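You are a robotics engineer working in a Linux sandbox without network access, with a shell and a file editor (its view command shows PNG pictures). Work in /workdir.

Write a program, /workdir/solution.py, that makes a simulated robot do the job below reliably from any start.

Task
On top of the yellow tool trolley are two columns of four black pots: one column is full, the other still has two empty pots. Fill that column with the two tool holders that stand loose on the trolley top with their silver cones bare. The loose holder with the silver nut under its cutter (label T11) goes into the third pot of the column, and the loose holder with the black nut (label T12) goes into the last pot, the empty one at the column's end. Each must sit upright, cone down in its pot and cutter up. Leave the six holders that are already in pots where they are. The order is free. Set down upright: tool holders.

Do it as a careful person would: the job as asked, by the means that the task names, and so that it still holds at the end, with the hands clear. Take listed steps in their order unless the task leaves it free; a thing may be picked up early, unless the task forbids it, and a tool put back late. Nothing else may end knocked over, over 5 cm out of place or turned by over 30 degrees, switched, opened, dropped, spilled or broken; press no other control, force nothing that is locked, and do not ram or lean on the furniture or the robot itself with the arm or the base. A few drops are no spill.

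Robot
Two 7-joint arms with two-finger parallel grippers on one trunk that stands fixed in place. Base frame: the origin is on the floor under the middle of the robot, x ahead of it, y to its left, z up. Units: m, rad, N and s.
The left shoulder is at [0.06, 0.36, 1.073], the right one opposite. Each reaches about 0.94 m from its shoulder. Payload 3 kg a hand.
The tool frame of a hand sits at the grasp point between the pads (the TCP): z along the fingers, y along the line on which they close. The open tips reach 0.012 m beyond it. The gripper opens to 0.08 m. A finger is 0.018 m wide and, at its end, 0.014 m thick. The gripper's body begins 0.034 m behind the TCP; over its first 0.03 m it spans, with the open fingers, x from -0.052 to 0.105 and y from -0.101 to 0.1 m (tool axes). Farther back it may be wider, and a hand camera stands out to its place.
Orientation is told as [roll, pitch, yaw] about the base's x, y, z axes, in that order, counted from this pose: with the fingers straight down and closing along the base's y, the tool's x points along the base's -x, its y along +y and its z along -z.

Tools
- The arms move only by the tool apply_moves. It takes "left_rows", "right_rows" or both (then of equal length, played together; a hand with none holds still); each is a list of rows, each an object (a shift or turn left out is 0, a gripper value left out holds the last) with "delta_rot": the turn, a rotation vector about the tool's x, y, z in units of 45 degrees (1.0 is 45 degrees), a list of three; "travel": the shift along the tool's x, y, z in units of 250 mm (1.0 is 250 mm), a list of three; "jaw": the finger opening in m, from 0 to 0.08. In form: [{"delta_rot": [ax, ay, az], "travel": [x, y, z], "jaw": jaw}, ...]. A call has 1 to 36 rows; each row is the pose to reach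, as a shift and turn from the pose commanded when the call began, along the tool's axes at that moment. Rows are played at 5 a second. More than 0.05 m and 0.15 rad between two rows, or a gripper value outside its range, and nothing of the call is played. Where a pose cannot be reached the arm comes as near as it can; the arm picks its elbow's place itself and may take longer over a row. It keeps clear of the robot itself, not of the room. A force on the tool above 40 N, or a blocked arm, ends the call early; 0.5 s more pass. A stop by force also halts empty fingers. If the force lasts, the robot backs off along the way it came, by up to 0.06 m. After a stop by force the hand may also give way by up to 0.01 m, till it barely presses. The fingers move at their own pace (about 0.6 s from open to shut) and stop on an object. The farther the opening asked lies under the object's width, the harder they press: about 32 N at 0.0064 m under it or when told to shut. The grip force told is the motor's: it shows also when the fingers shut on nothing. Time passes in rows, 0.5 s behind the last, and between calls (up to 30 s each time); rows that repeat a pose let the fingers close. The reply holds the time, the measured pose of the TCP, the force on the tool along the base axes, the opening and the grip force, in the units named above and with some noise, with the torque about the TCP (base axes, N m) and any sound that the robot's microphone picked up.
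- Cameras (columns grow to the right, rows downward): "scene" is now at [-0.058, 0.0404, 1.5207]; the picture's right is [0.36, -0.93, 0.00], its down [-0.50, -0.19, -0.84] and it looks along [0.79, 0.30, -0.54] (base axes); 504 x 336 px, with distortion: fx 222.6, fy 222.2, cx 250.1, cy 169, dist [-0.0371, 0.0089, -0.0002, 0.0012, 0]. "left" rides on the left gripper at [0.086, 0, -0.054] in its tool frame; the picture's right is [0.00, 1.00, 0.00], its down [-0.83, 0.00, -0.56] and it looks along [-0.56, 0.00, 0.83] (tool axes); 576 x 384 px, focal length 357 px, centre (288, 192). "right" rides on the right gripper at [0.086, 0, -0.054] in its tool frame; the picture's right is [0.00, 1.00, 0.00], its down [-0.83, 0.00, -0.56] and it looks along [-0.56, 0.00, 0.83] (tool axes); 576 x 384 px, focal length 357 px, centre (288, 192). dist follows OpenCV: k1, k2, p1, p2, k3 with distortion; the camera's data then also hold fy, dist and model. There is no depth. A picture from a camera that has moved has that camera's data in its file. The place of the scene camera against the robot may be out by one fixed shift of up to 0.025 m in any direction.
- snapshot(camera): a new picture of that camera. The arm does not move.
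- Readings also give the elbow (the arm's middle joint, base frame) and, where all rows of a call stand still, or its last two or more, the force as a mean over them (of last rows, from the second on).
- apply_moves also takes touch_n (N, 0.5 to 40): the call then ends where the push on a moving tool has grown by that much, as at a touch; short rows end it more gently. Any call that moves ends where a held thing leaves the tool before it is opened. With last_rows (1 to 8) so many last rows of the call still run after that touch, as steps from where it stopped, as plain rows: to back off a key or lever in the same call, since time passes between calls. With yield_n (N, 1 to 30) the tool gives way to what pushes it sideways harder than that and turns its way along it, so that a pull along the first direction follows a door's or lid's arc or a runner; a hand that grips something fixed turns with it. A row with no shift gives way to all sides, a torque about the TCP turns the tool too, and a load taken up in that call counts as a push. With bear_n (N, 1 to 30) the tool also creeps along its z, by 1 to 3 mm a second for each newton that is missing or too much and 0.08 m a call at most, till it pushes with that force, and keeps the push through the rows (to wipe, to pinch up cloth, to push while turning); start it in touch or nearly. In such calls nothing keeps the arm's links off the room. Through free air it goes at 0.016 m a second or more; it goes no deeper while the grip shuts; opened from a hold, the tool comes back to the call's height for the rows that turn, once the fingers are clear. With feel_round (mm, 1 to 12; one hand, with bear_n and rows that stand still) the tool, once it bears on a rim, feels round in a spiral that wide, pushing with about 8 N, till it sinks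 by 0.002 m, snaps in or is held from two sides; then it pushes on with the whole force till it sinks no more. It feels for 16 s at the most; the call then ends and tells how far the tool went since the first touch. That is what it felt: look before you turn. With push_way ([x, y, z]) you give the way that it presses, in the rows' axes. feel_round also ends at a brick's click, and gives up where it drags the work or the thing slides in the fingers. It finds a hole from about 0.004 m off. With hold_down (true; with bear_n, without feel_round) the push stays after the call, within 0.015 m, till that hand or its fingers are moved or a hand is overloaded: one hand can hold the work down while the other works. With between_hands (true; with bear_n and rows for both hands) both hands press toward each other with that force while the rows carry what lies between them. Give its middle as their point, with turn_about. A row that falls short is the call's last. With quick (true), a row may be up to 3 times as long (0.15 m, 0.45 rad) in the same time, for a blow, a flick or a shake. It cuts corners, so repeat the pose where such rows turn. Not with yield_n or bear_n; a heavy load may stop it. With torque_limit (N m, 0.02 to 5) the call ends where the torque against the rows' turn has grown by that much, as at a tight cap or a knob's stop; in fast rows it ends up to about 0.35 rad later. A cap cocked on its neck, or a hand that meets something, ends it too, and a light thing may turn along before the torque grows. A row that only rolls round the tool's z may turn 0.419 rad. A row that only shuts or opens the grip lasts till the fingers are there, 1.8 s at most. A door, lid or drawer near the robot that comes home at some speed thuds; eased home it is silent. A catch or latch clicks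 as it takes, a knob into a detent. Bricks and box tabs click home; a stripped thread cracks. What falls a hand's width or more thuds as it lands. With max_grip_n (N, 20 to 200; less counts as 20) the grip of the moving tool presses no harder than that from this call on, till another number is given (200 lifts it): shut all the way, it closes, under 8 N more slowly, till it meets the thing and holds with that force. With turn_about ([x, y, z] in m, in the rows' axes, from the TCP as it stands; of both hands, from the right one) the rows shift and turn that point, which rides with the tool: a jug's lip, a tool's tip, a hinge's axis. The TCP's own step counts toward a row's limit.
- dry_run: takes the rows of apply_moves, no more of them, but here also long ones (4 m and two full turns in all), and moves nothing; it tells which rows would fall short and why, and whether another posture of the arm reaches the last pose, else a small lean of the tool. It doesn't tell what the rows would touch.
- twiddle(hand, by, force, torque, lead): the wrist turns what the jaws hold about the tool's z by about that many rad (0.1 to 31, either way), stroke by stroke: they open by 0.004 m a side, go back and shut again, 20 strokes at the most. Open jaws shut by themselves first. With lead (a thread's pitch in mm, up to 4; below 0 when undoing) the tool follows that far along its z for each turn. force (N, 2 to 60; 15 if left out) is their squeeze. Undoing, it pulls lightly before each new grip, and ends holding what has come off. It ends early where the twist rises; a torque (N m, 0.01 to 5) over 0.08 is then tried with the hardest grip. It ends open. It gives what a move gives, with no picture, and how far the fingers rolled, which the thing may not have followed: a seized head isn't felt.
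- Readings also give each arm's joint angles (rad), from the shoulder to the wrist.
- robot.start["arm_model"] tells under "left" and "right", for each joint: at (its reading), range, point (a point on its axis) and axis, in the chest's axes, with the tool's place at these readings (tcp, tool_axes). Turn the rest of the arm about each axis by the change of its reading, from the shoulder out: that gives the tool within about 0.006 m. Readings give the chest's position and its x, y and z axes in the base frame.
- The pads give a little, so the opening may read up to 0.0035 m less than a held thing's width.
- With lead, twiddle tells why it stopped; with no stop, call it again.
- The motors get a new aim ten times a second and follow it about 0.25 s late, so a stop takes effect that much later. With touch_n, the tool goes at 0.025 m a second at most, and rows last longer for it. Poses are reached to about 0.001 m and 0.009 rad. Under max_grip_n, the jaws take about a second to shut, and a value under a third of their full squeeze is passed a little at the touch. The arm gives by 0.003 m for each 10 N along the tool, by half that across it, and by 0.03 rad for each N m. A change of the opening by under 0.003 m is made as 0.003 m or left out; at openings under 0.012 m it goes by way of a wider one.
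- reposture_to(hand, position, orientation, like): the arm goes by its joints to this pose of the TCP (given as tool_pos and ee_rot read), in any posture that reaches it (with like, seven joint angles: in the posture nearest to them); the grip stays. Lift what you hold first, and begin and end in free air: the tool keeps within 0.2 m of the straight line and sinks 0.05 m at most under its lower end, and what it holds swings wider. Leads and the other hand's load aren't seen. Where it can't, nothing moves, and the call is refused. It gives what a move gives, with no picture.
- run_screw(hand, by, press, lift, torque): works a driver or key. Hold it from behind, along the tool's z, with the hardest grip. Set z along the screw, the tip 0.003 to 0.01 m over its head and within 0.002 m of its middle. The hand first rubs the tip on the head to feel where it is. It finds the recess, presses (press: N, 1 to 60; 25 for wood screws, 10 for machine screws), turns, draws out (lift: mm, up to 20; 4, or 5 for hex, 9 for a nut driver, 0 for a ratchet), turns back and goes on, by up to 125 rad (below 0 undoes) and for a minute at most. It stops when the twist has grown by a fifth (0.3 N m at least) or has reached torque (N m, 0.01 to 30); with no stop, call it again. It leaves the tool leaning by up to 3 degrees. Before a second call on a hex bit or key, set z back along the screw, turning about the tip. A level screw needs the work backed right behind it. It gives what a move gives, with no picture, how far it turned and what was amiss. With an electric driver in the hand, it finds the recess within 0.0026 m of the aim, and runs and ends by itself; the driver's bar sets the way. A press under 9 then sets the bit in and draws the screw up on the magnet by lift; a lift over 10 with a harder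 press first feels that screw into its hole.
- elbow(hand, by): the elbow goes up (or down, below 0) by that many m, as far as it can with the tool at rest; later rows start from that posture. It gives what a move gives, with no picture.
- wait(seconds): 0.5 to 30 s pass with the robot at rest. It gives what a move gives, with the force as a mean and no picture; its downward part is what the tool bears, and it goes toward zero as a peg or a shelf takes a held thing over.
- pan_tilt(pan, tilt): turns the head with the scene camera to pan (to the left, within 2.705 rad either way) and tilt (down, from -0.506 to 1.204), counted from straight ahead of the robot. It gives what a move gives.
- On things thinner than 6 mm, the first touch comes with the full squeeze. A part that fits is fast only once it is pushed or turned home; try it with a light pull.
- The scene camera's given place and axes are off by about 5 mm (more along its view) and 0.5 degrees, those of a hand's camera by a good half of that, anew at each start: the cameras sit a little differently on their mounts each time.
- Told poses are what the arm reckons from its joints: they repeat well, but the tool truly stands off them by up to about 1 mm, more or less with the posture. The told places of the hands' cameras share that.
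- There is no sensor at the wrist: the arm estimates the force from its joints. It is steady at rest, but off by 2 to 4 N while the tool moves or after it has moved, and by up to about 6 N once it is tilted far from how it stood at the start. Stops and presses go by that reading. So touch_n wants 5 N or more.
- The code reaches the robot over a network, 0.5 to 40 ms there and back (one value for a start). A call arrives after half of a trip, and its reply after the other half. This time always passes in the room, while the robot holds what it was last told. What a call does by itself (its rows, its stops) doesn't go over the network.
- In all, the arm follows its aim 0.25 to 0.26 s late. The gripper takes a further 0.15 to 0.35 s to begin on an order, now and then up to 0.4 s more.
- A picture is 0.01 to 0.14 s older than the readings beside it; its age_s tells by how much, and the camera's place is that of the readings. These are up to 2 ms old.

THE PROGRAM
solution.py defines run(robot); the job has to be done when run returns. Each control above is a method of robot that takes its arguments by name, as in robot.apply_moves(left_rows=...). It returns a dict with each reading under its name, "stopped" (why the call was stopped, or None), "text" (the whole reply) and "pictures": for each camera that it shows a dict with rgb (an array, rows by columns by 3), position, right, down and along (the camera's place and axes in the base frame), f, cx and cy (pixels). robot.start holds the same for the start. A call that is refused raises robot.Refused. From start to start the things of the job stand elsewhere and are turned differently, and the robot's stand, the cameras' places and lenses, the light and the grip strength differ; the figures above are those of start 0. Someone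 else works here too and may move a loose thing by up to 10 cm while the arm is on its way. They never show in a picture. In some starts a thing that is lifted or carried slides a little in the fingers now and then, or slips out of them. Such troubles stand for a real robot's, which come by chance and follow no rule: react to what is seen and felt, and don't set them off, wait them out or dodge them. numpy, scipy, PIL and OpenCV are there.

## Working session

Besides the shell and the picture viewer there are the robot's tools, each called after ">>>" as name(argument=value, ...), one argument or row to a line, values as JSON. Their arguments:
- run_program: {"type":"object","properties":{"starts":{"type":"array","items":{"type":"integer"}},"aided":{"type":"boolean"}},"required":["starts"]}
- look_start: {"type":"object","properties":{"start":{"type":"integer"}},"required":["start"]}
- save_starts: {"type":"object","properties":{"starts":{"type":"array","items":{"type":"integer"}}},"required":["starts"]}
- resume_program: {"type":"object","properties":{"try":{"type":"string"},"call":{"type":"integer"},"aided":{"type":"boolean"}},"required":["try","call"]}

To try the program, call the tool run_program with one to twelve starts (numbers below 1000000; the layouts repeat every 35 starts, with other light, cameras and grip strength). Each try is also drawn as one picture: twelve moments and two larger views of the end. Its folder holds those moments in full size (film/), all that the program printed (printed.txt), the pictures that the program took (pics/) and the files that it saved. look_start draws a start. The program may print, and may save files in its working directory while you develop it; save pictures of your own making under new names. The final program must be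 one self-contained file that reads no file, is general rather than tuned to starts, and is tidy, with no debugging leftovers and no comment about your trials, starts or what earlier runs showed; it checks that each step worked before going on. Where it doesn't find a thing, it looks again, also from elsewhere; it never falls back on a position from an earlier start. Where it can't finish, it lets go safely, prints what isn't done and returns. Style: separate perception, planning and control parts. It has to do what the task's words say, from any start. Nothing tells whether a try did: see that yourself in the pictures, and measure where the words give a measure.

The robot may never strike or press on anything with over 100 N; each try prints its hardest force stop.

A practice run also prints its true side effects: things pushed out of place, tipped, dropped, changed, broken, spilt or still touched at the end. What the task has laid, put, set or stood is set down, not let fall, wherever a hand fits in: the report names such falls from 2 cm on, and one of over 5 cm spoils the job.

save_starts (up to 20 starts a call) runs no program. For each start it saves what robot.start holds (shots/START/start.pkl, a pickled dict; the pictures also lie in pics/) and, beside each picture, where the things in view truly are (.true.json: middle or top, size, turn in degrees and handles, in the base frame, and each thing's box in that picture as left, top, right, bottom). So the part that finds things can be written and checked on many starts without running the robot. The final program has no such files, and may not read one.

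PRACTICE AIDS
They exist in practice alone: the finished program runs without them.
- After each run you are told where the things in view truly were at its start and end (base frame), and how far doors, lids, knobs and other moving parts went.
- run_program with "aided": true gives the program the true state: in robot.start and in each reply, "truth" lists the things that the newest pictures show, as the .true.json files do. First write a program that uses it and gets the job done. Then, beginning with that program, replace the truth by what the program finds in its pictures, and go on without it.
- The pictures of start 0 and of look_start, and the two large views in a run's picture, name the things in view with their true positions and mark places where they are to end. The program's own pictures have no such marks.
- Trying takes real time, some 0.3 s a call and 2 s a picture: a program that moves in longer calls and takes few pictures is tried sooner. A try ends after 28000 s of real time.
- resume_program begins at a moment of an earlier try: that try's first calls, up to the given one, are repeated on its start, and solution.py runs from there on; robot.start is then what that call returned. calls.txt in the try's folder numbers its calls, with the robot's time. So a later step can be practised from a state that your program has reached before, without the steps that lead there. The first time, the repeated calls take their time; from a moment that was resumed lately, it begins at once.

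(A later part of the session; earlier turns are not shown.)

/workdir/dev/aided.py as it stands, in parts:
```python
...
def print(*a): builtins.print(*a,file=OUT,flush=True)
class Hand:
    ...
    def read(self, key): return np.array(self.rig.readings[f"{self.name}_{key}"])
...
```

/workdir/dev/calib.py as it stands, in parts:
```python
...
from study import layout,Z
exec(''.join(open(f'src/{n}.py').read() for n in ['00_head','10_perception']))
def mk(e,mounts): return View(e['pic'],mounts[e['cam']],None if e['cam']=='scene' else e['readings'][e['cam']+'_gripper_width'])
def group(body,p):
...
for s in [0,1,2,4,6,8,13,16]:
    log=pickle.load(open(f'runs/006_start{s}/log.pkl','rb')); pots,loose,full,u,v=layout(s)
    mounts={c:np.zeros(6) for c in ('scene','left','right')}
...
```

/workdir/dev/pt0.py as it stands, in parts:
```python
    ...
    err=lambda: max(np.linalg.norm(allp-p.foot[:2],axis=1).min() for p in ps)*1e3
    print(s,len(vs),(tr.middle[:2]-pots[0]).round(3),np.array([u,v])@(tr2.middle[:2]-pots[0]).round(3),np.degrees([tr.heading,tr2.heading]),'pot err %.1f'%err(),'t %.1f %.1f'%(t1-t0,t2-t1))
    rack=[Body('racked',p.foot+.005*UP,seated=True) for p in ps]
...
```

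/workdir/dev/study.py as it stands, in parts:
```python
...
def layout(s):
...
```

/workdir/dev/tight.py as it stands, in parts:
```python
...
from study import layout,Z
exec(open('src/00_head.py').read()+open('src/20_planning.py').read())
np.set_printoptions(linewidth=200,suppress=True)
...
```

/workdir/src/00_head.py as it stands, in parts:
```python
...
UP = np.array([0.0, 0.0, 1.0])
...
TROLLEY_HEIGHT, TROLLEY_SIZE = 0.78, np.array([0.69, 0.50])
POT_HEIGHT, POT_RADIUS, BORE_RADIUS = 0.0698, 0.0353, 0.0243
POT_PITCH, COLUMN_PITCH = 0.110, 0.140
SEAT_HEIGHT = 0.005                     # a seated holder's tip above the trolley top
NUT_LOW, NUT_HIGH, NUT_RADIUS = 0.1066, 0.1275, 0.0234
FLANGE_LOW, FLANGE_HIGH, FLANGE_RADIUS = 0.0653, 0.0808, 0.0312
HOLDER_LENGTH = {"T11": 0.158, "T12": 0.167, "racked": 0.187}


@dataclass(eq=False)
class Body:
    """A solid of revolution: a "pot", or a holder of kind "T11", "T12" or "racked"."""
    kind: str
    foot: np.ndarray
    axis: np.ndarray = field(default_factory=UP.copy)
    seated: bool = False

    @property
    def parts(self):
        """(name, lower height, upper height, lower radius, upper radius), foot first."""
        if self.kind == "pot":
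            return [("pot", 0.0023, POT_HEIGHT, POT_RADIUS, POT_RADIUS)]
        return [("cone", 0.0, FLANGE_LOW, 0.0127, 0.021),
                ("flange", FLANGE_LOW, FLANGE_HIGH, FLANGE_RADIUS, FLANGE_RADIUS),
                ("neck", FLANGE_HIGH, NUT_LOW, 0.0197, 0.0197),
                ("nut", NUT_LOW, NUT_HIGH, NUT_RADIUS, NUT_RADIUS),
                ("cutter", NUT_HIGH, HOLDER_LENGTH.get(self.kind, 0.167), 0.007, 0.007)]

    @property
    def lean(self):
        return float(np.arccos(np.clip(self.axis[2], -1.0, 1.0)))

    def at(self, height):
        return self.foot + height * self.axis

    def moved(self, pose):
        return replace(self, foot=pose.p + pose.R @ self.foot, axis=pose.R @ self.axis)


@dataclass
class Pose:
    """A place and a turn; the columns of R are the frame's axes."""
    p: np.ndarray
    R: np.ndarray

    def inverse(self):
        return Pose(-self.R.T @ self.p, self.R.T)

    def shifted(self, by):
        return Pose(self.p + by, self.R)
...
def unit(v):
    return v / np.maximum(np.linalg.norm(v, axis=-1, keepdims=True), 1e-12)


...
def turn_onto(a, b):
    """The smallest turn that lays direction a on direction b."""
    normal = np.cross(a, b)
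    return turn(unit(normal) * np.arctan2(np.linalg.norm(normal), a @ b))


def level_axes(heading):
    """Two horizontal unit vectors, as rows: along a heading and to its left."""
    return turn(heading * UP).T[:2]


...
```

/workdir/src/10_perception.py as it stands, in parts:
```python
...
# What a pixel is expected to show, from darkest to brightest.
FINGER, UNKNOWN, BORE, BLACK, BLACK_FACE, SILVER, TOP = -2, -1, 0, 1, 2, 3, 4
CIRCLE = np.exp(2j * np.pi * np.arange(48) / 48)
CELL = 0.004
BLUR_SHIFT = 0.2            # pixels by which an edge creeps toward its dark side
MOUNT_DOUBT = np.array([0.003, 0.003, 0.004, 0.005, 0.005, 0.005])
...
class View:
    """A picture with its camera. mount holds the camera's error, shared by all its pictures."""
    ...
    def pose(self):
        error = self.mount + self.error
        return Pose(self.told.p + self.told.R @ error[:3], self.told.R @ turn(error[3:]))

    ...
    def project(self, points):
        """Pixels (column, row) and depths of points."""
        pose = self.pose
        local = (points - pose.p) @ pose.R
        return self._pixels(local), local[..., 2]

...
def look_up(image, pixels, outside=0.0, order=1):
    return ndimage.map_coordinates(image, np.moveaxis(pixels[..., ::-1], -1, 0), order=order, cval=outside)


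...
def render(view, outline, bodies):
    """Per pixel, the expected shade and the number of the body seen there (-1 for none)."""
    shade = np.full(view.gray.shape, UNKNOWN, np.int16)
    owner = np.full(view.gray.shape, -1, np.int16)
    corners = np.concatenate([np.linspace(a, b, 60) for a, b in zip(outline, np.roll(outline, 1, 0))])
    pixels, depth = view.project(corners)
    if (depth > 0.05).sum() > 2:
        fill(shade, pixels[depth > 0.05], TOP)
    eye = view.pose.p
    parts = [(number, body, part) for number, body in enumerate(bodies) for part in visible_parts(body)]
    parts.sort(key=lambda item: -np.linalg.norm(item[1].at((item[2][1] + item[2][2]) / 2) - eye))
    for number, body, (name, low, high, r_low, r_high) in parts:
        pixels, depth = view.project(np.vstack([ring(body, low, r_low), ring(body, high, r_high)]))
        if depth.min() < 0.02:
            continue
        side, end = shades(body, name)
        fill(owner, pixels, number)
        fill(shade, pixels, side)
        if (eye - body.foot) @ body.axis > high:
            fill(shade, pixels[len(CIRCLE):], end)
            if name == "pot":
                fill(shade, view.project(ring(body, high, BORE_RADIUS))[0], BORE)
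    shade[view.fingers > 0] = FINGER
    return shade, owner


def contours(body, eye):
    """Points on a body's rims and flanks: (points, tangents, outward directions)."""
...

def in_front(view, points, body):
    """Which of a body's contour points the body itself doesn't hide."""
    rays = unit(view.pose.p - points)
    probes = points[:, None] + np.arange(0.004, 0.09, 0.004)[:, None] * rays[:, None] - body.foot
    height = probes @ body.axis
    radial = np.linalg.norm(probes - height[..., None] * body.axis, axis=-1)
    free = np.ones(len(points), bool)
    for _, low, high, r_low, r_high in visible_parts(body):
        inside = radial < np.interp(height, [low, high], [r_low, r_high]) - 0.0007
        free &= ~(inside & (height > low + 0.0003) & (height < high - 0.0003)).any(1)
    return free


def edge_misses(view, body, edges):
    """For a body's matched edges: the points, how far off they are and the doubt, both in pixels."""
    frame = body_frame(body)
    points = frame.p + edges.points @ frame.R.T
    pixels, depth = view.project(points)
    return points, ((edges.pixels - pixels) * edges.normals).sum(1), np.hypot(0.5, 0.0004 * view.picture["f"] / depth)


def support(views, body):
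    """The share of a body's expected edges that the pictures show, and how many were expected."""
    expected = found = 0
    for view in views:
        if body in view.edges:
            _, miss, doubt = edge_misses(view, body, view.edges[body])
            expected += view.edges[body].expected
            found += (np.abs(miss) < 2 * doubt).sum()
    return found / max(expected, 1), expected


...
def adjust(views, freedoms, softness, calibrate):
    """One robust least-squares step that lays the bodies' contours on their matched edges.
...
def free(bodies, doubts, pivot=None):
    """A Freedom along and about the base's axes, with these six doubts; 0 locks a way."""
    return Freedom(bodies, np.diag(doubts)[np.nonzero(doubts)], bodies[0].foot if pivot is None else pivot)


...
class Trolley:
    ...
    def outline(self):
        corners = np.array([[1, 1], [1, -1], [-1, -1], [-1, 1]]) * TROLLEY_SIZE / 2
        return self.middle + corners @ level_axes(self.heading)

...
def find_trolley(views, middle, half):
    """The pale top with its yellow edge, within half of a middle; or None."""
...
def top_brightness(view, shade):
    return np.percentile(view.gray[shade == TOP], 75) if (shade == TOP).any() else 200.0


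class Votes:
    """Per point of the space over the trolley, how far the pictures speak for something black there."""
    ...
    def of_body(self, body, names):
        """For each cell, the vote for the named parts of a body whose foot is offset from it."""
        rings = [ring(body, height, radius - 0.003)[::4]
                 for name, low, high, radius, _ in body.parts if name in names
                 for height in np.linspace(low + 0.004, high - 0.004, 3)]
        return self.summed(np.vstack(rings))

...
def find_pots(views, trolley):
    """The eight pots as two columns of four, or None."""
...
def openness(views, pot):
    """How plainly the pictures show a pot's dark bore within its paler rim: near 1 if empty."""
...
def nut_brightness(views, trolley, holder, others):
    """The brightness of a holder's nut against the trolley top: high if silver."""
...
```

View /workdir/dev/m.png

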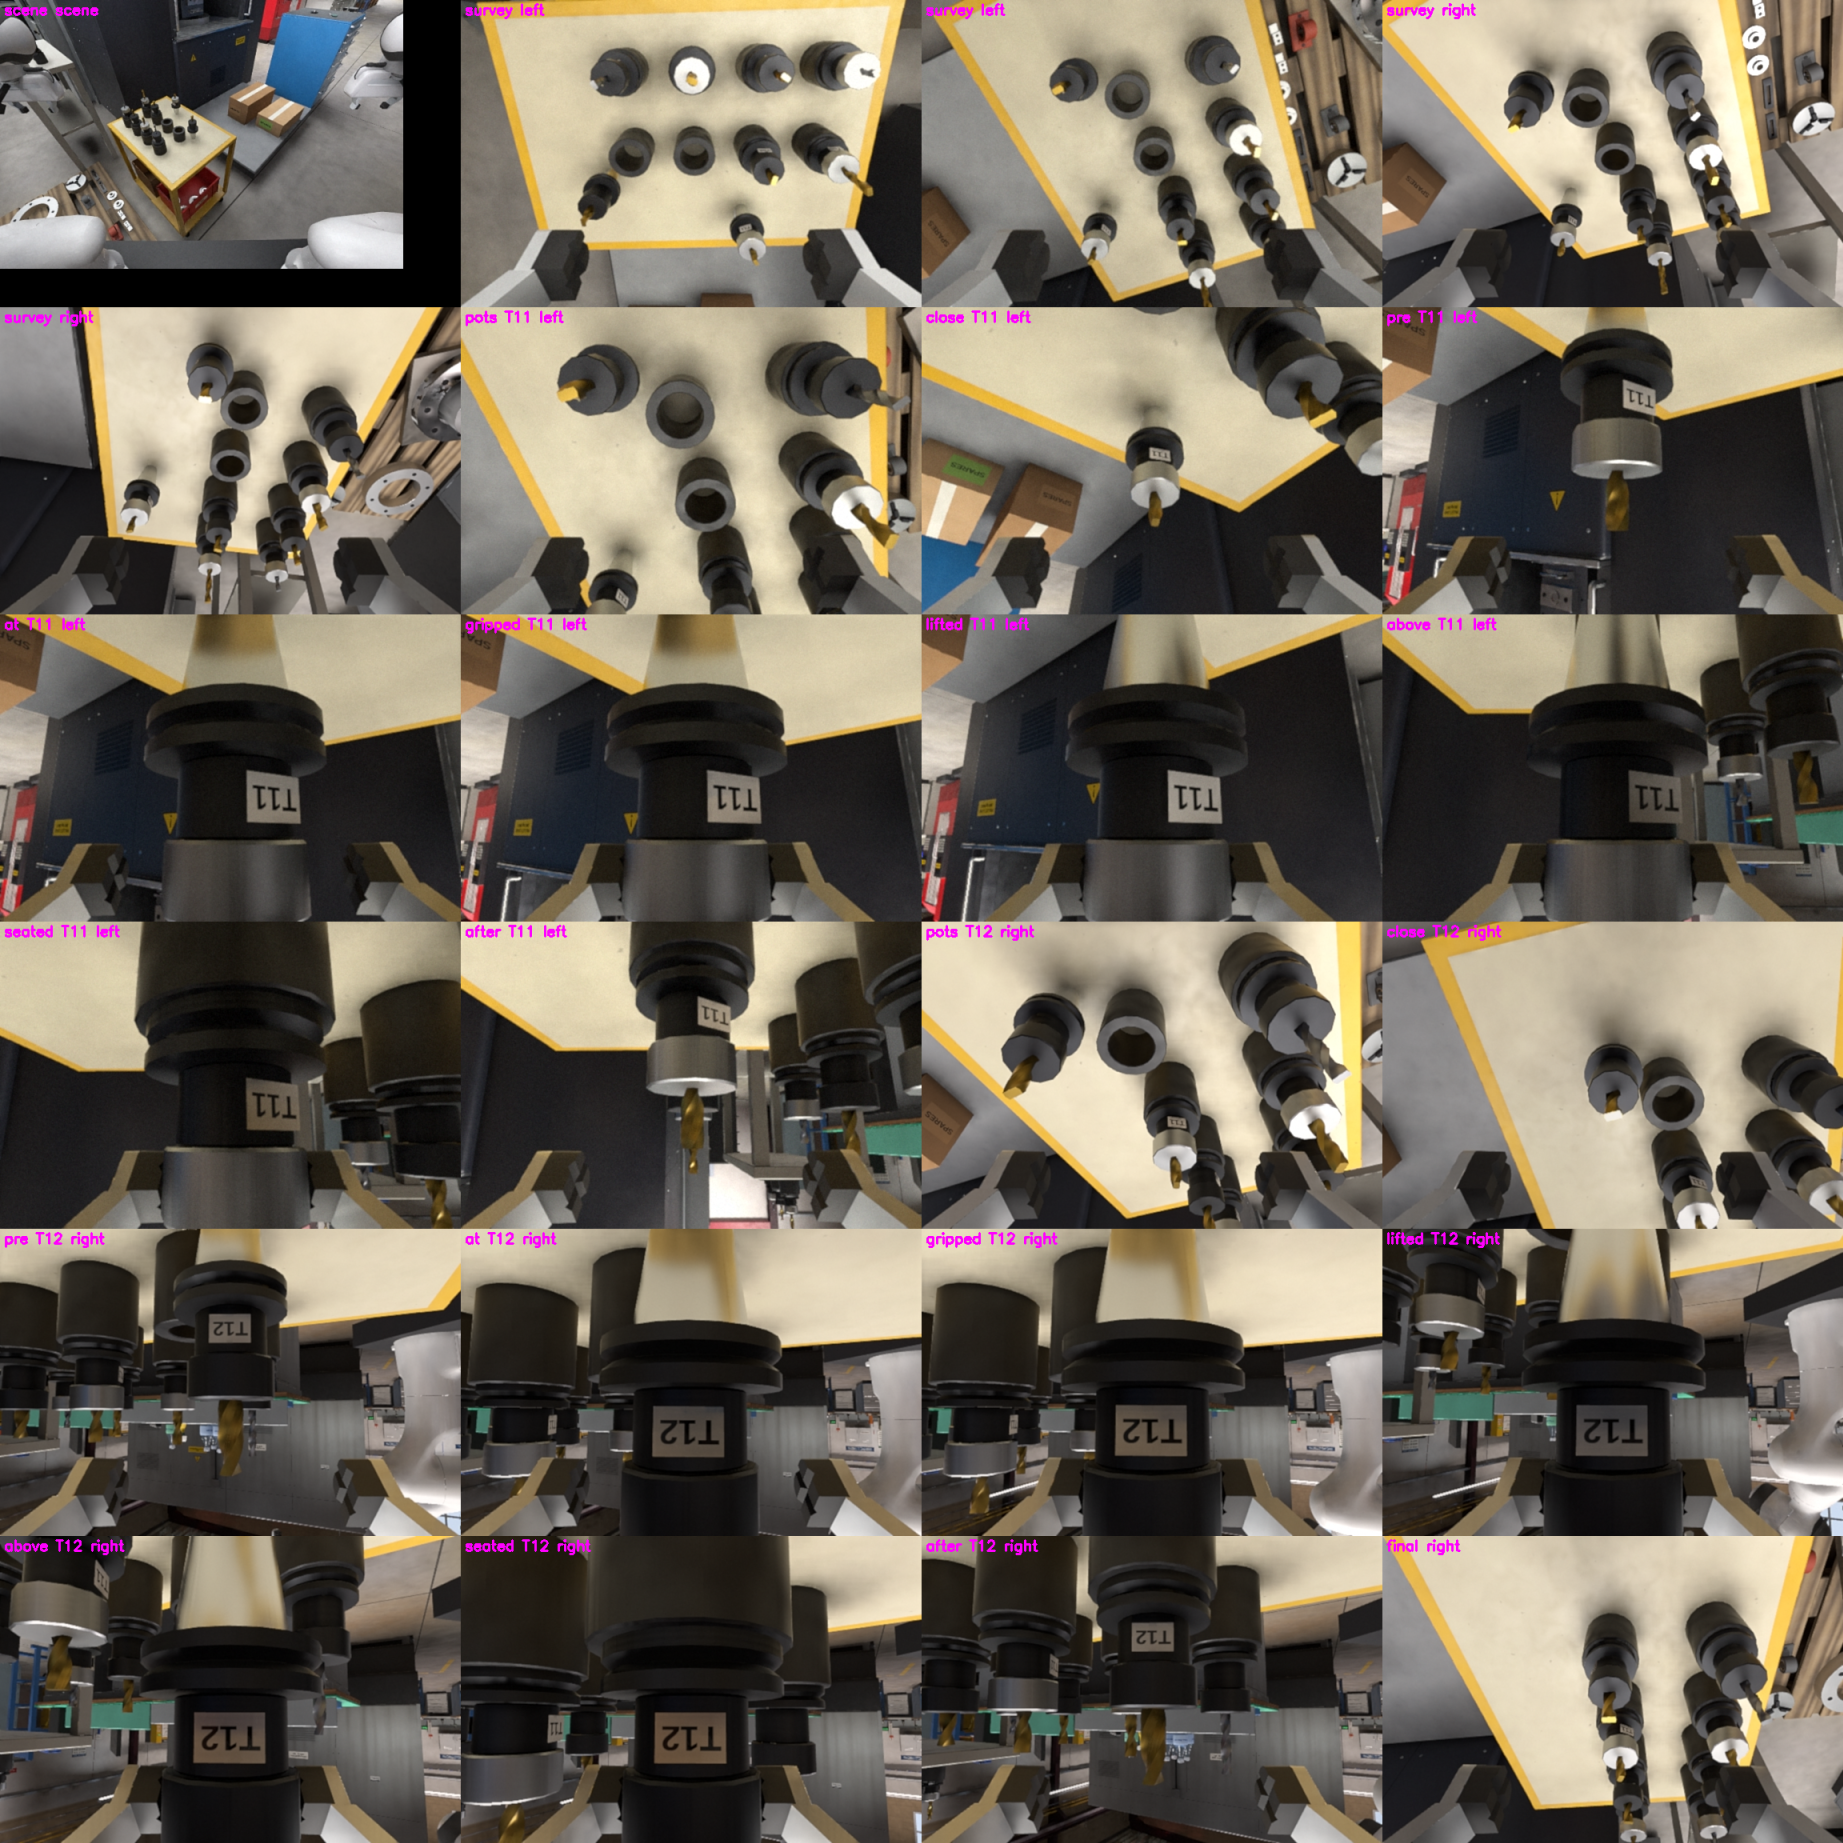

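```bash
cd /workdir && export OMP_NUM_THREADS=1 && python3 - <<'E'
import re
p='src/00_head.py'; s=open(p).read()
s=s.replace("0.0698, 0.0353, 0.0243","0.0695, 0.0358, 0.0245").replace("0.1066, 0.1275, 0.0234","0.1066, 0.1272, 0.0234").replace("0.0653, 0.0808, 0.0312","0.0653, 0.0808, 0.0313")
s=s.replace('''HOLDER_LENGTH = {"T11": 0.158, "T12": 0.167, "racked": 0.187}''','''HOLDER_LENGTH = {"T11": 0.158, "T12": 0.167, "unnamed": 0.167, "racked": 0.187}
KINDS = ("T11", "T12")''')
s=s.replace("HOLDER_LENGTH.get(self.kind, 0.167)","HOLDER_LENGTH[self.kind]")
s=s.replace('''a "pot", or a holder of kind "T11", "T12" or "racked"."""''','''a "pot", or a holder of one of the kinds in HOLDER_LENGTH."""''')
open(p,'w').write(s)
p='src/10_perception.py'; s=open(p).read()
s=s.replace("FINGER, UNKNOWN, BORE, BLACK, BLACK_FACE, SILVER, TOP = -2, -1, 0, 1, 2, 3, 4","FINGER, UNKNOWN, ROOM, BORE, BLACK, BLACK_FACE, SILVER, TOP = range(-3, 5)")
s=s.replace("BLUR_SHIFT = 0.2 ","BLUR_SHIFT = 0.35")
s=s.replace("shade = np.full(view.gray.shape, UNKNOWN, np.int16)","shade = np.full(view.gray.shape, ROOM, np.int16)")
old=s[s.index("@dataclass\nclass Edges:"):s.index("def in_front(")]
new='''@dataclass
class Edges:
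    """Contour points of one body (in its own frame) and where a picture shows them."""
    points: np.ndarray
    normals: np.ndarray
    pixels: np.ndarray
    sure: np.ndarray        # false where the unknown room lies behind the point
    expected: int           # how many sure points were looked for


def body_frame(body):
    return Pose(body.foot, turn_onto(UP, body.axis))


def match_edges(view, outline, bodies, wanted, reach):
    """Note in the view where it shows the wanted bodies' contours, within reach of their places."""
    shade, owner = render(view, outline, bodies)
    for body in wanted:
        view.edges.pop(body, None)
        mine = owner == bodies.index(body)
        if not mine.any():
            continue
        points, tangents = contours(body, view.pose.p)
        pixels, depth = view.project(points)
        normals = unit(view.project(points + 1e-4 * tangents)[0] - pixels)[:, ::-1] * [1, -1]
        sides = pixels + np.multiply.outer([-2.5, -1.2, 1.2, 2.5], normals)
        far_a, a, b, far_b = look_up(shade, sides, FINGER, order=0)
        use = look_up(mine, sides[1:3], False, order=0).any(0) & (depth > 0.03) & (a == far_a) & (b == far_b)
        sure = np.minimum(a, b) != ROOM
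        a, b = (np.where(one == ROOM, np.where(other == SILVER, BLACK, TOP), one) for one, other in ((a, b), (b, a)))
        use &= (np.minimum(a, b) >= BORE) & (np.abs(a - b) >= 2) & in_front(view, points, body)
        if not use.any():
            continue
        points, pixels, normals, sure = points[use], pixels[use], normals[use], sure[use]
        span = np.clip(view.picture["f"] * reach / depth[use], 2.5, 30.0)
        offset, good = find_steps(view.gray, pixels, normals * np.sign(b - a)[use, None], span)
        frame = body_frame(body)
        view.edges[body] = Edges(((points - frame.p) @ frame.R)[good], normals[good],
                                 (pixels + offset)[good], sure[good], sure.sum())


def find_steps(gray, pixels, ways, span):
    """From each pixel, the offset along its way to the best step from dark to bright, and whether it is clear."""
    shares = np.linspace(-1.0, 1.0, 33)
    line = pixels[:, None] + (span[:, None] * shares)[..., None] * ways[:, None]
    before, after = (look_up(gray, line + side * ways[:, None], np.nan) for side in (-0.8, 0.8))
    step, level = np.nan_to_num(after - before), np.nan_to_num(after + before) / 2
    rows = np.arange(len(step))
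    best = np.clip(np.argmax(step * (1.0 - 0.4 * shares ** 2), 1), 1, len(shares) - 2)
    for _ in range(3):
        best = np.clip(best + np.argmax([step[rows, best + k] for k in (-1, 0, 1)], 0) - 1, 1, len(shares) - 2)
    left, peak, right = (step[rows, best + k] for k in (-1, 0, 1))
    share = shares[best] + (shares[1] - shares[0]) * 0.5 * (right - left) / np.maximum(2 * peak - left - right, 1e-6)
    clear = (peak >= np.maximum(left, right)) & (peak > 4.0 + 0.08 * level[rows, best])
    return (span * share + BLUR_SHIFT)[:, None] * ways, clear


'''
s=s.replace(old,new)
s=s.replace('''            _, miss, doubt = edge_misses(view, body, view.edges[body])
            expected += view.edges[body].expected
            found += (np.abs(miss) < 2 * doubt).sum()''','''            edges = view.edges[body]
            _, miss, doubt = edge_misses(view, body, edges)
            expected += edges.expected
            found += (edges.sure & (np.abs(miss) < 2 * doubt)).sum()''')
open(p,'w').write(s)
E
cat > src/15_scene.py <<'E'


def strays(view, outline, bodies):
    """Whether a view shows something black on the trolley top where no body is known."""
    shade, _ = render(view, outline, bodies)
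    dark = (shade == TOP) & (view.gray < 0.4 * top_brightness(view, shade))
    width = int(0.018 * view.picture["f"] / np.linalg.norm(view.pose.p - outline.mean(0))) | 1
    return bool(cv2.erode(dark.astype(np.uint8), np.ones((width, width), np.uint8)).any())


def lying_holder(heading):
    """A holder that rests on its flange and nut, with its flange over the origin."""
    slope = np.arctan2(FLANGE_RADIUS - NUT_RADIUS, NUT_HIGH - FLANGE_HIGH)
    axis = np.cos(slope) * level_axes(heading)[0] - np.sin(slope) * UP
    return Body("unnamed", FLANGE_RADIUS * np.cos(slope) * UP - FLANGE_HIGH * axis, axis)


class NotSeen(Exception):
    """The pictures don't show what was looked for."""


class Scene:
    """The trolley top and what is on it, fitted to all pictures that still hold true."""
    ROUNDS = [(0.009, 6.0), (0.005, 3.0), (0.003, 2.0)]     # search reach and softness of the fit
    MOST_VIEWS = 14

    def __init__(self, views, rough):
        self.trolley = find_trolley(views, rough.middle, 0.5)
        self.pots = self.trolley and find_pots(views, self.trolley)
        if not self.pots:
            raise NotSeen("the pots")
        self.views, self.holders = [], {}
        self.racked = [Body("racked", pot.foot + SEAT_HEIGHT * UP, seated=True) for pot in self.pots]
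        self.refine(views)
        empty = [k for k, pot in enumerate(self.pots) if openness(views, pot) > 0.8]
        if empty not in ([0, 1], [2, 3], [4, 5], [6, 7]):
            raise NotSeen("two empty pots at a column's end")
        third, last = empty if empty[0] % 4 else empty[::-1]
        self.targets = {"T11": self.pots[third], "T12": self.pots[last]}
        self.forget([self.racked[k] for k in empty])
        self.racked = [body for k, body in enumerate(self.racked) if k not in empty]
        self.refine(views)

    @property
    def top(self):
        return self.pots[0].foot[2]

    @property
    def bodies(self):
        return self.pots + self.racked + list(self.holders.values())

    def seat(self, kind):
        """Where the tip of a holder is when it sits in its pot."""
        return self.targets[kind].foot + SEAT_HEIGHT * UP

    def is_done(self, kind):
        holder = self.holders.get(kind)
        return holder is not None and holder.seated and np.linalg.norm(holder.foot - self.seat(kind)) < 0.01

    def forget(self, bodies):
        for view in self.views:
            for body in bodies:
                view.edges.pop(body, None)

    def refine(self, views):
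        """Take in new views and fit the cameras, the rack and the holders to all that are kept."""
        self.views += [view for view in views if view not in self.views]
        del self.views[4:4 - self.MOST_VIEWS]
        rack = self.pots + self.racked + [holder for holder in self.holders.values() if holder.seated]
        freedoms = [free(self.bodies, [0, 0, 0.005, 0, 0, 0]), free(rack, [0.02, 0.02, 0, 0, 0, 0.05])]
        freedoms += [holder_freedom(holder) for holder in self.holders.values() if not holder.seated]
        for reach, softness in self.ROUNDS:
            for view in views:
                match_edges(view, self.trolley.outline, self.bodies, self.bodies, reach)
            for _ in range(2):
                adjust(self.views, freedoms, softness, calibrate=True)
        self.trolley.middle[2] = self.top

    def try_body(self, views, body, freedom, others):
        """Fit one body alone to views; gives the share of its edges that they show."""
        for reach, softness in self.ROUNDS:
            for view in views:
                match_edges(view, self.trolley.outline, others + [body], [body], reach)
            for _ in range(2):
                adjust(views, [freedom], softness, calibrate=False)
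        share, expected = support(views, body)
        for view in views:
            view.edges.pop(body, None)
        return share if expected >= 20 else 0.0

    def find_holders(self, views):
        """Find T11 and T12 afresh, be they standing, lying or in a pot."""
        self.forget(self.holders.values())
        self.holders = {}
        self.refine(views)
        found = [Body("unnamed", self.seat(kind), seated=True) for kind, pot in self.targets.items()
                 if self.is_filled(views, pot)]
        while len(found) < len(KINDS):
            holder = self.find_loose(views, self.bodies + found)
            if holder is None:
                break
            found.append(holder)
        for holder in found:
            others = self.pots + self.racked + [other for other in found if other is not holder]
            brightness = nut_brightness(views, self.trolley, holder, others)
            DEBUG and print('nut', holder.foot.round(3), brightness)
            if np.isfinite(brightness):
                holder.kind = "T11" if brightness > 0.45 else "T12"
        self.holders = {holder.kind: holder for holder in found
                        if holder.kind in KINDS and [other.kind for other in found].count(holder.kind) == 1}
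        self.refine(views)

    def is_filled(self, views, pot):
        return openness(views, pot) < 0.8

    def find_loose(self, views, known):
        """The holder outside the pots that the views show best, or None."""
        votes = Votes(views, self.trolley, known)
        guesses = []
        for shape in [Body("unnamed", np.zeros(3))] + [lying_holder(h) for h in np.radians(np.arange(0, 360, 15))]:
            score, place = votes.peak(votes.of_body(shape, ["flange", "neck"]), 0.0)
            guesses.append((score + 0.3 * (shape.lean == 0.0), replace(shape, foot=shape.foot + place)))
        guesses.sort(key=lambda guess: -guess[0])
        best = (0.6, None)
        for score, holder in guesses[:6]:
            if score > 0.3 and best[0] < 0.85:
                share = self.try_body(views, holder, holder_freedom(holder), known)
                DEBUG and print('guess', round(score, 2), holder.foot.round(3), holder.axis.round(2), round(share, 2))
                best = max(best, (share, holder), key=lambda found: found[0])
        return best[1]

    def confirm(self, view, kind):
        """Whether a new view shows this holder, and all else in sight, where it is thought to be."""
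        self.refine([view])
        agrees = not strays(view, self.trolley.outline, self.bodies)
        DEBUG and print('confirm', agrees, [(h.kind, *np.round(support([view], h), 2)) for h in self.holders.values()])
        for holder in self.holders.values():
            share, expected = support([view], holder)
            if holder.kind == kind or expected > 40:
                agrees &= share > 0.5 and expected >= 10
        if not agrees:
            self.views.remove(view)
        return agrees


def holder_freedom(holder):
    """A standing holder may shift on the top; a fallen one may lie anyhow."""
    if holder.lean < 0.2:
        return free([holder], [0.01, 0.01, 0, 0, 0, 0])
    return free([holder], [0.01, 0.01, 0.004, 0.05, 0.05, 0.2], holder.at(FLANGE_HIGH))
E
cat > dev/pt1.py <<'E'
import sys,pickle,time,glob; sys.path.insert(0,'dev')
from study import layout,Z
DEBUG=True
exec(''.join(open(f'src/{n}.py').read() for n in ['00_head','10_perception','15_scene']))
np.set_printoptions(linewidth=200,suppress=True,legacy='1.25')
def mk(e,mounts): return View(e['pic'],mounts[e['cam']],None if e['cam']=='scene' else e['readings'][e['cam']+'_gripper_width'])
for s in map(int,sys.argv[1:]):
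    log=pickle.load(open(f'runs/006_start{s}/log.pkl','rb')); pots,loose,full,u,v=layout(s)
    mounts={c:np.zeros(6) for c in ('scene','left','right')}
    t0=time.time()
    tr=find_trolley([mk(log[0],mounts)],np.array([0.8,0,TROLLEY_HEIGHT]),0.9)
    vs=[mk(e,mounts) for e in log if e['tag']=='survey']
    sc=Scene(vs,tr); t1=time.time(); sc.find_holders(vs); t2=time.time()
    def rep(tag):
        print(s,tag,'pots',[((sc.targets[k].foot-[*p,Z])*1e3).round(1) for k,p in zip(KINDS,pots)],'holders',[((sc.holders[k].foot[:2]-p)*1e3).round(1) if k in sc.holders else None for k,p in zip(KINDS,loose)])
    rep('t %.1f %.1f'%(t1-t0,t2-t1))
    for e in log:
        if e['tag'].startswith('gripped'): break
        if e['tag'].split()[0] in('close','pre','at'):
            t0=time.time(); ok=sc.confirm(mk(e,mounts),'T11'); rep(e['tag']+' %s %.1f'%(ok,time.time()-t0))
E
python3 dev/pt1.py 0 1 2 4 6 8 13 16
```

```text
guess 1.16 [0.743 0.012 0.781] [0. 0. 1.] 0.98
guess 0.77 [0.976 0.513 0.781] [0. 0. 1.] 0.12
guess 0.61 [0.867 0.315 0.817] [ 0.52 -0.85 -0.12] 0.13
guess 0.57 [0.892 0.325 0.825] [ 0.18 -0.97 -0.16] 0.12
guess 0.56 [0.858 0.308 0.819] [ 0.61 -0.78 -0.11] 0.14
guess 0.56 [0.895 0.161 0.83 ] [ 0.24  0.95 -0.19] 0.18
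guess 0.55 [0.869 0.167 0.822] [ 0.5   0.86 -0.15] 0.24
nut [0.743 0.012 0.781] 0.3900296986103058
0 t 2.3 2.2 pots [array([0.4, 0.5, 2.1]), array([0.6, 0.8, 2.1])] holders [None, array([0.6, 1. ])]
confirm False [('T12', 0.0, 0.0)]
0 close T11 False 0.1 pots [array([0.1, 0.6, 1.1]), array([0.4, 0.7, 1.1])] holders [None, array([0.5, 1. ])]
confirm False [('T12', 0.0, 0.0)]
0 pre T11 False 0.1 pots [array([0.6, 0.2, 0.7]), array([0.6, 0.7, 0.7])] holders [None, array([0.2, 0.8])]
confirm False [('T12', 0.0, 0.0)]
0 at T11 False 0.1 pots [array([0.4, 0.2, 0.7]), array([0.4, 0.6, 0.7])] holders [None, array([0. , 0.8])]
guess 1.23 [ 0.534 -0.385  0.78 ] [0. 0. 1.] 0.98
guess 0.73 [ 0.937 -0.52   0.78 ] [0. 0. 1.] 0.06
guess 0.44 [ 0.798 -0.289  0.814] [-0.28 -0.95 -0.12] 0.25
guess 0.43 [ 0.778 -0.288  0.819] [-0.02 -0.98 -0.17] 0.17
guess 0.42 [ 0.686 -0.396  0.823] [ 0.94  0.32 -0.14] 0.14
guess 0.42 [ 0.812 -0.297  0.814] [-0.48 -0.87 -0.06] 0.25
guess 0.41 [ 1.11  -0.561  0.821] [-0.16  0.98 -0.14] 0.4
nut [ 0.534 -0.385  0.78 ] 0.2973799407482147
1 t 2.2 2.1 pots [array([0.4, 0.1, 0.6]), array([ 0.4, -0.1,  0.6])] holders [None, array([ 0.7, -0.2])]
confirm False [('T12', 0.0, 0.0)]
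1 close T11 False 0.1 pots [array([ 0.5, -0.1,  0.4]), array([ 0.5, -0.3,  0.4])] holders [None, array([ 0.7, -0.5])]
confirm False [('T12', 0.0, 0.0)]
1 pre T11 False 0.1 pots [array([ 0.6,  0.1, -0.6]), array([ 0.6,  0.2, -0.6])] holders [None, array([0.5, 0.3])]
confirm False [('T12', 0.0, 0.0)]
1 at T11 False 0.1 pots [array([0.5, 0.1, 0.2]), array([0.5, 0.2, 0.2])] holders [None, array([0.4, 0.3])]
guess 1.17 [0.63  0.089 0.776] [0. 0. 1.] 0.98
guess 0.69 [0.814 0.258 0.776] [0. 0. 1.] 1.0
nut [0.63  0.089 0.776] 0.3454570174217224
nut [0.814 0.258 0.776] 0.7316210269927979
2 t 2.1 1.5 pots [array([ 0.9,  0.3, -2.7]), array([ 1.1, -0.5, -2.7])] holders [array([0.3, 0.3]), array([1.1, 0.4])]
confirm True [('T12', 1.0, 15.0), ('T11', 1.0, 49.0)]
2 close T11 True 0.1 pots [array([ 0.9,  0.3, -2.6]), array([ 1.2, -0.5, -2.6])] holders [array([0.4, 0.1]), array([1. , 0.4])]
confirm True [('T12', 0.0, 0.0), ('T11', 0.95, 64.0)]
2 pre T11 True 0.1 pots [array([ 0.6,  0.3, -0.2]), array([ 0.8, -0.5, -0.2])] holders [array([0. , 0.1]), array([0.7, 0.3])]
confirm True [('T12', 0.0, 0.0), ('T11', 0.94, 32.0)]
2 at T11 True 0.1 pots [array([ 0.6,  0.3, -0.1]), array([ 0.9, -0.6, -0.1])] holders [array([0.1, 0.2]), array([0.8, 0.3])]
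guess 1.23 [0.705 0.055 0.776] [0. 0. 1.] 0.99
guess 0.69 [1.076 0.384 0.776] [0. 0. 1.] 0.18
guess 0.44 [0.991 0.099 0.815] [-0.21  0.97 -0.1 ] 0.19
guess 0.43 [1.01  0.256 0.821] [-0.36 -0.92 -0.16] 0.2
guess 0.41 [1.058 0.208 0.819] [-0.92 -0.35 -0.2 ] 0.2
guess 0.41 [1.027 0.245 0.824] [-0.61 -0.77 -0.18] 0.32
guess 0.4 [1.028 0.243 0.825] [-0.64 -0.75 -0.18] 0.24
nut [0.705 0.055 0.776] 0.33872976899147034
4 t 2.2 2.1 pots [array([ 0.1,  1.6, -3.5]), array([ 0.5,  1.6, -3.5])] holders [None, array([0.3, 1.7])]
confirm False [('T12', 0.0, 0.0)]
4 close T11 False 0.1 pots [array([ 0.2,  1.5, -0.9]), array([ 0.6,  1.5, -0.9])] holders [None, array([0.4, 1.6])]
confirm False [('T12', 0.0, 0.0)]
4 pre T11 False 0.1 pots [array([ 0. ,  1.6, -2.9]), array([ 0.5,  1.6, -2.9])] holders [None, array([0.3, 1.7])]
confirm False [('T12', 0.0, 0.0)]
4 at T11 False 0.1 pots [array([ 0.1,  1.6, -3.3]), array([ 0.5,  1.6, -3.3])] holders [None, array([0.3, 1.7])]
guess 1.17 [0.608 0.177 0.781] [0. 0. 1.] 0.98
guess 0.76 [0.714 0.3   0.781] [0. 0. 1.] 0.13
guess 0.68 [0.762 0.383 0.834] [-0.23 -0.95 -0.21] 0.24
guess 0.66 [0.771 0.229 0.819] [-0.29  0.95 -0.11] 0.2
guess 0.65 [0.752 0.219 0.821] [-0.14  0.98 -0.14] 0.15
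guess 0.65 [0.719 0.213 0.821] [ 0.2   0.97 -0.14] 0.2
guess 0.63 [0.782 0.233 0.82 ] [-0.47  0.88 -0.09] 0.22
nut [0.608 0.177 0.781] 0.35934630036354065
6 t 2.2 2.1 pots [array([1.2, 0.5, 1.7]), array([0.5, 0.6, 1.7])] holders [None, array([1.2, 1.1])]
confirm False [('T12', 1.0, 37.0)]
6 close T11 False 0.1 pots [array([1.2, 0.5, 1.6]), array([0.5, 0.6, 1.6])] holders [None, array([1.2, 1.2])]
confirm False [('T12', 0.0, 0.0)]
6 pre T11 False 0.1 pots [array([1.1, 0.3, 0.7]), array([0.3, 0.5, 0.7])] holders [None, array([0.9, 1. ])]
confirm False [('T12', 0.0, 0.0)]
6 at T11 False 0.1 pots [array([1.2, 0.3, 0.8]), array([0.2, 0.7, 0.8])] holders [None, array([0.7, 1.1])]
guess 1.26 [ 0.704 -0.056  0.779] [0. 0. 1.] 0.99
guess 0.75 [ 1.165 -0.079  0.779] [0. 0. 1.] 0.29
guess 0.41 [ 1.241 -0.032  0.825] [-0.35 -0.92 -0.19] 0.22
guess 0.41 [ 1.237 -0.176  0.827] [-0.31  0.93 -0.18] 0.27
guess 0.39 [ 1.279 -0.143  0.823] [-0.9   0.41 -0.16] 0.29
guess 0.39 [ 1.277 -0.058  0.825] [-0.91 -0.38 -0.17] 0.26
guess 0.39 [ 1.242 -0.017  0.823] [-0.38 -0.91 -0.17] 0.28
nut [ 0.704 -0.056  0.779] 0.34518224000930786
8 t 2.2 2.2 pots [array([-0.6, -0.1,  0.2]), array([-0.6, -0.1,  0.2])] holders [None, array([-0.7, -0.1])]
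confirm False [('T12', 1.0, 11.0)]
8 close T11 False 0.1 pots [array([-0.6, -0.1,  0.1]), array([-0.6, -0. ,  0.1])] holders [None, array([-0.7, -0.1])]
confirm False [('T12', 0.0, 0.0)]
8 pre T11 False 0.1 pots [array([-0.6, -0.1,  0.3]), array([-0.6,  0.1,  0.3])] holders [None, array([-0.7,  0.1])]
confirm False [('T12', 0.0, 0.0)]
8 at T11 False 0.1 pots [array([-0.5, -0.1, -0.2]), array([-0.5,  0.1, -0.2])] holders [None, array([-0.7,  0.2])]
guess 1.06 [0.632 0.252 0.777] [0. 0. 1.] 0.99
guess 0.66 [1.213 0.089 0.777] [0. 0. 1.] 0.11
guess 0.53 [0.874 0.067 0.824] [-0.7  -0.68 -0.2 ] 0.12
guess 0.5 [ 0.84  -0.07   0.817] [-0.33  0.94 -0.07] 0.17
guess 0.49 [0.848 0.086 0.815] [-0.46 -0.88 -0.11] 0.15
guess 0.49 [ 0.731 -0.01   0.824] [ 0.94  0.27 -0.19] 0.06
guess 0.48 [ 0.867 -0.051  0.821] [-0.63  0.76 -0.16] 0.15
nut [0.632 0.252 0.777] 0.3131462335586548
13 t 2.2 2.1 pots [array([ 0.5, -1.1, -2. ]), array([ 0.4, -1.6, -2. ])] holders [None, array([ 0.5, -2.6])]
confirm False [('T12', 0.0, 0.0)]
13 close T11 False 0.1 pots [array([ 0.6, -0.9, -2.1]), array([ 0.7, -1.2, -2.1])] holders [None, array([ 0.7, -1.8])]
confirm False [('T12', 0.0, 0.0)]
13 pre T11 False 0.1 pots [array([-0.7, -1. ,  0.2]), array([-0.6, -1.4,  0.2])] holders [None, array([-0.7, -2.1])]
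confirm False [('T12', 0.0, 0.0)]
13 at T11 False 0.1 pots [array([-1. , -1.2,  0. ]), array([-0.6, -1.3,  0. ])] holders [None, array([-0.7, -1.4])]
guess 1.19 [0.721 0.024 0.78 ] [0. 0. 1.] 0.98
guess 0.84 [0.938 0.16  0.78 ] [0. 0. 1.] 0.98
nut [0.721 0.024 0.78 ] 0.40714535117149353
nut [0.938 0.16  0.78 ] 0.7068016529083252
16 t 2.0 1.4 pots [array([-0.2, -0.7,  0.8]), array([-0.1, -0.3,  0.8])] holders [array([ 0.3, -0.5]), array([0.3, 0.3])]
confirm True [('T12', 0.0, 0.0), ('T11', 1.0, 58.0)]
16 close T11 True 0.1 pots [array([-0.4, -0.6, -0.1]), array([-0.2, -0.3, -0.1])] holders [array([ 0.2, -0.4]), array([0.2, 0.4])]
confirm True [('T12', 0.0, 0.0), ('T11', 0.95, 44.0)]
16 pre T11 True 0.1 pots [array([-0.3, -0.6, -0.6]), array([-0.2, -0.3, -0.6])] holders [array([ 0.1, -0.4]), array([0.2, 0.4])]
confirm True [('T12', 0.0, 0.0), ('T11', 0.92, 13.0)]
16 at T11 True 0.1 pots [array([-0.3, -0.6, -0.6]), array([-0.1, -0.4, -0.6])] holders [array([ 0.2, -0.3]), array([0.4, 0.3])]
```

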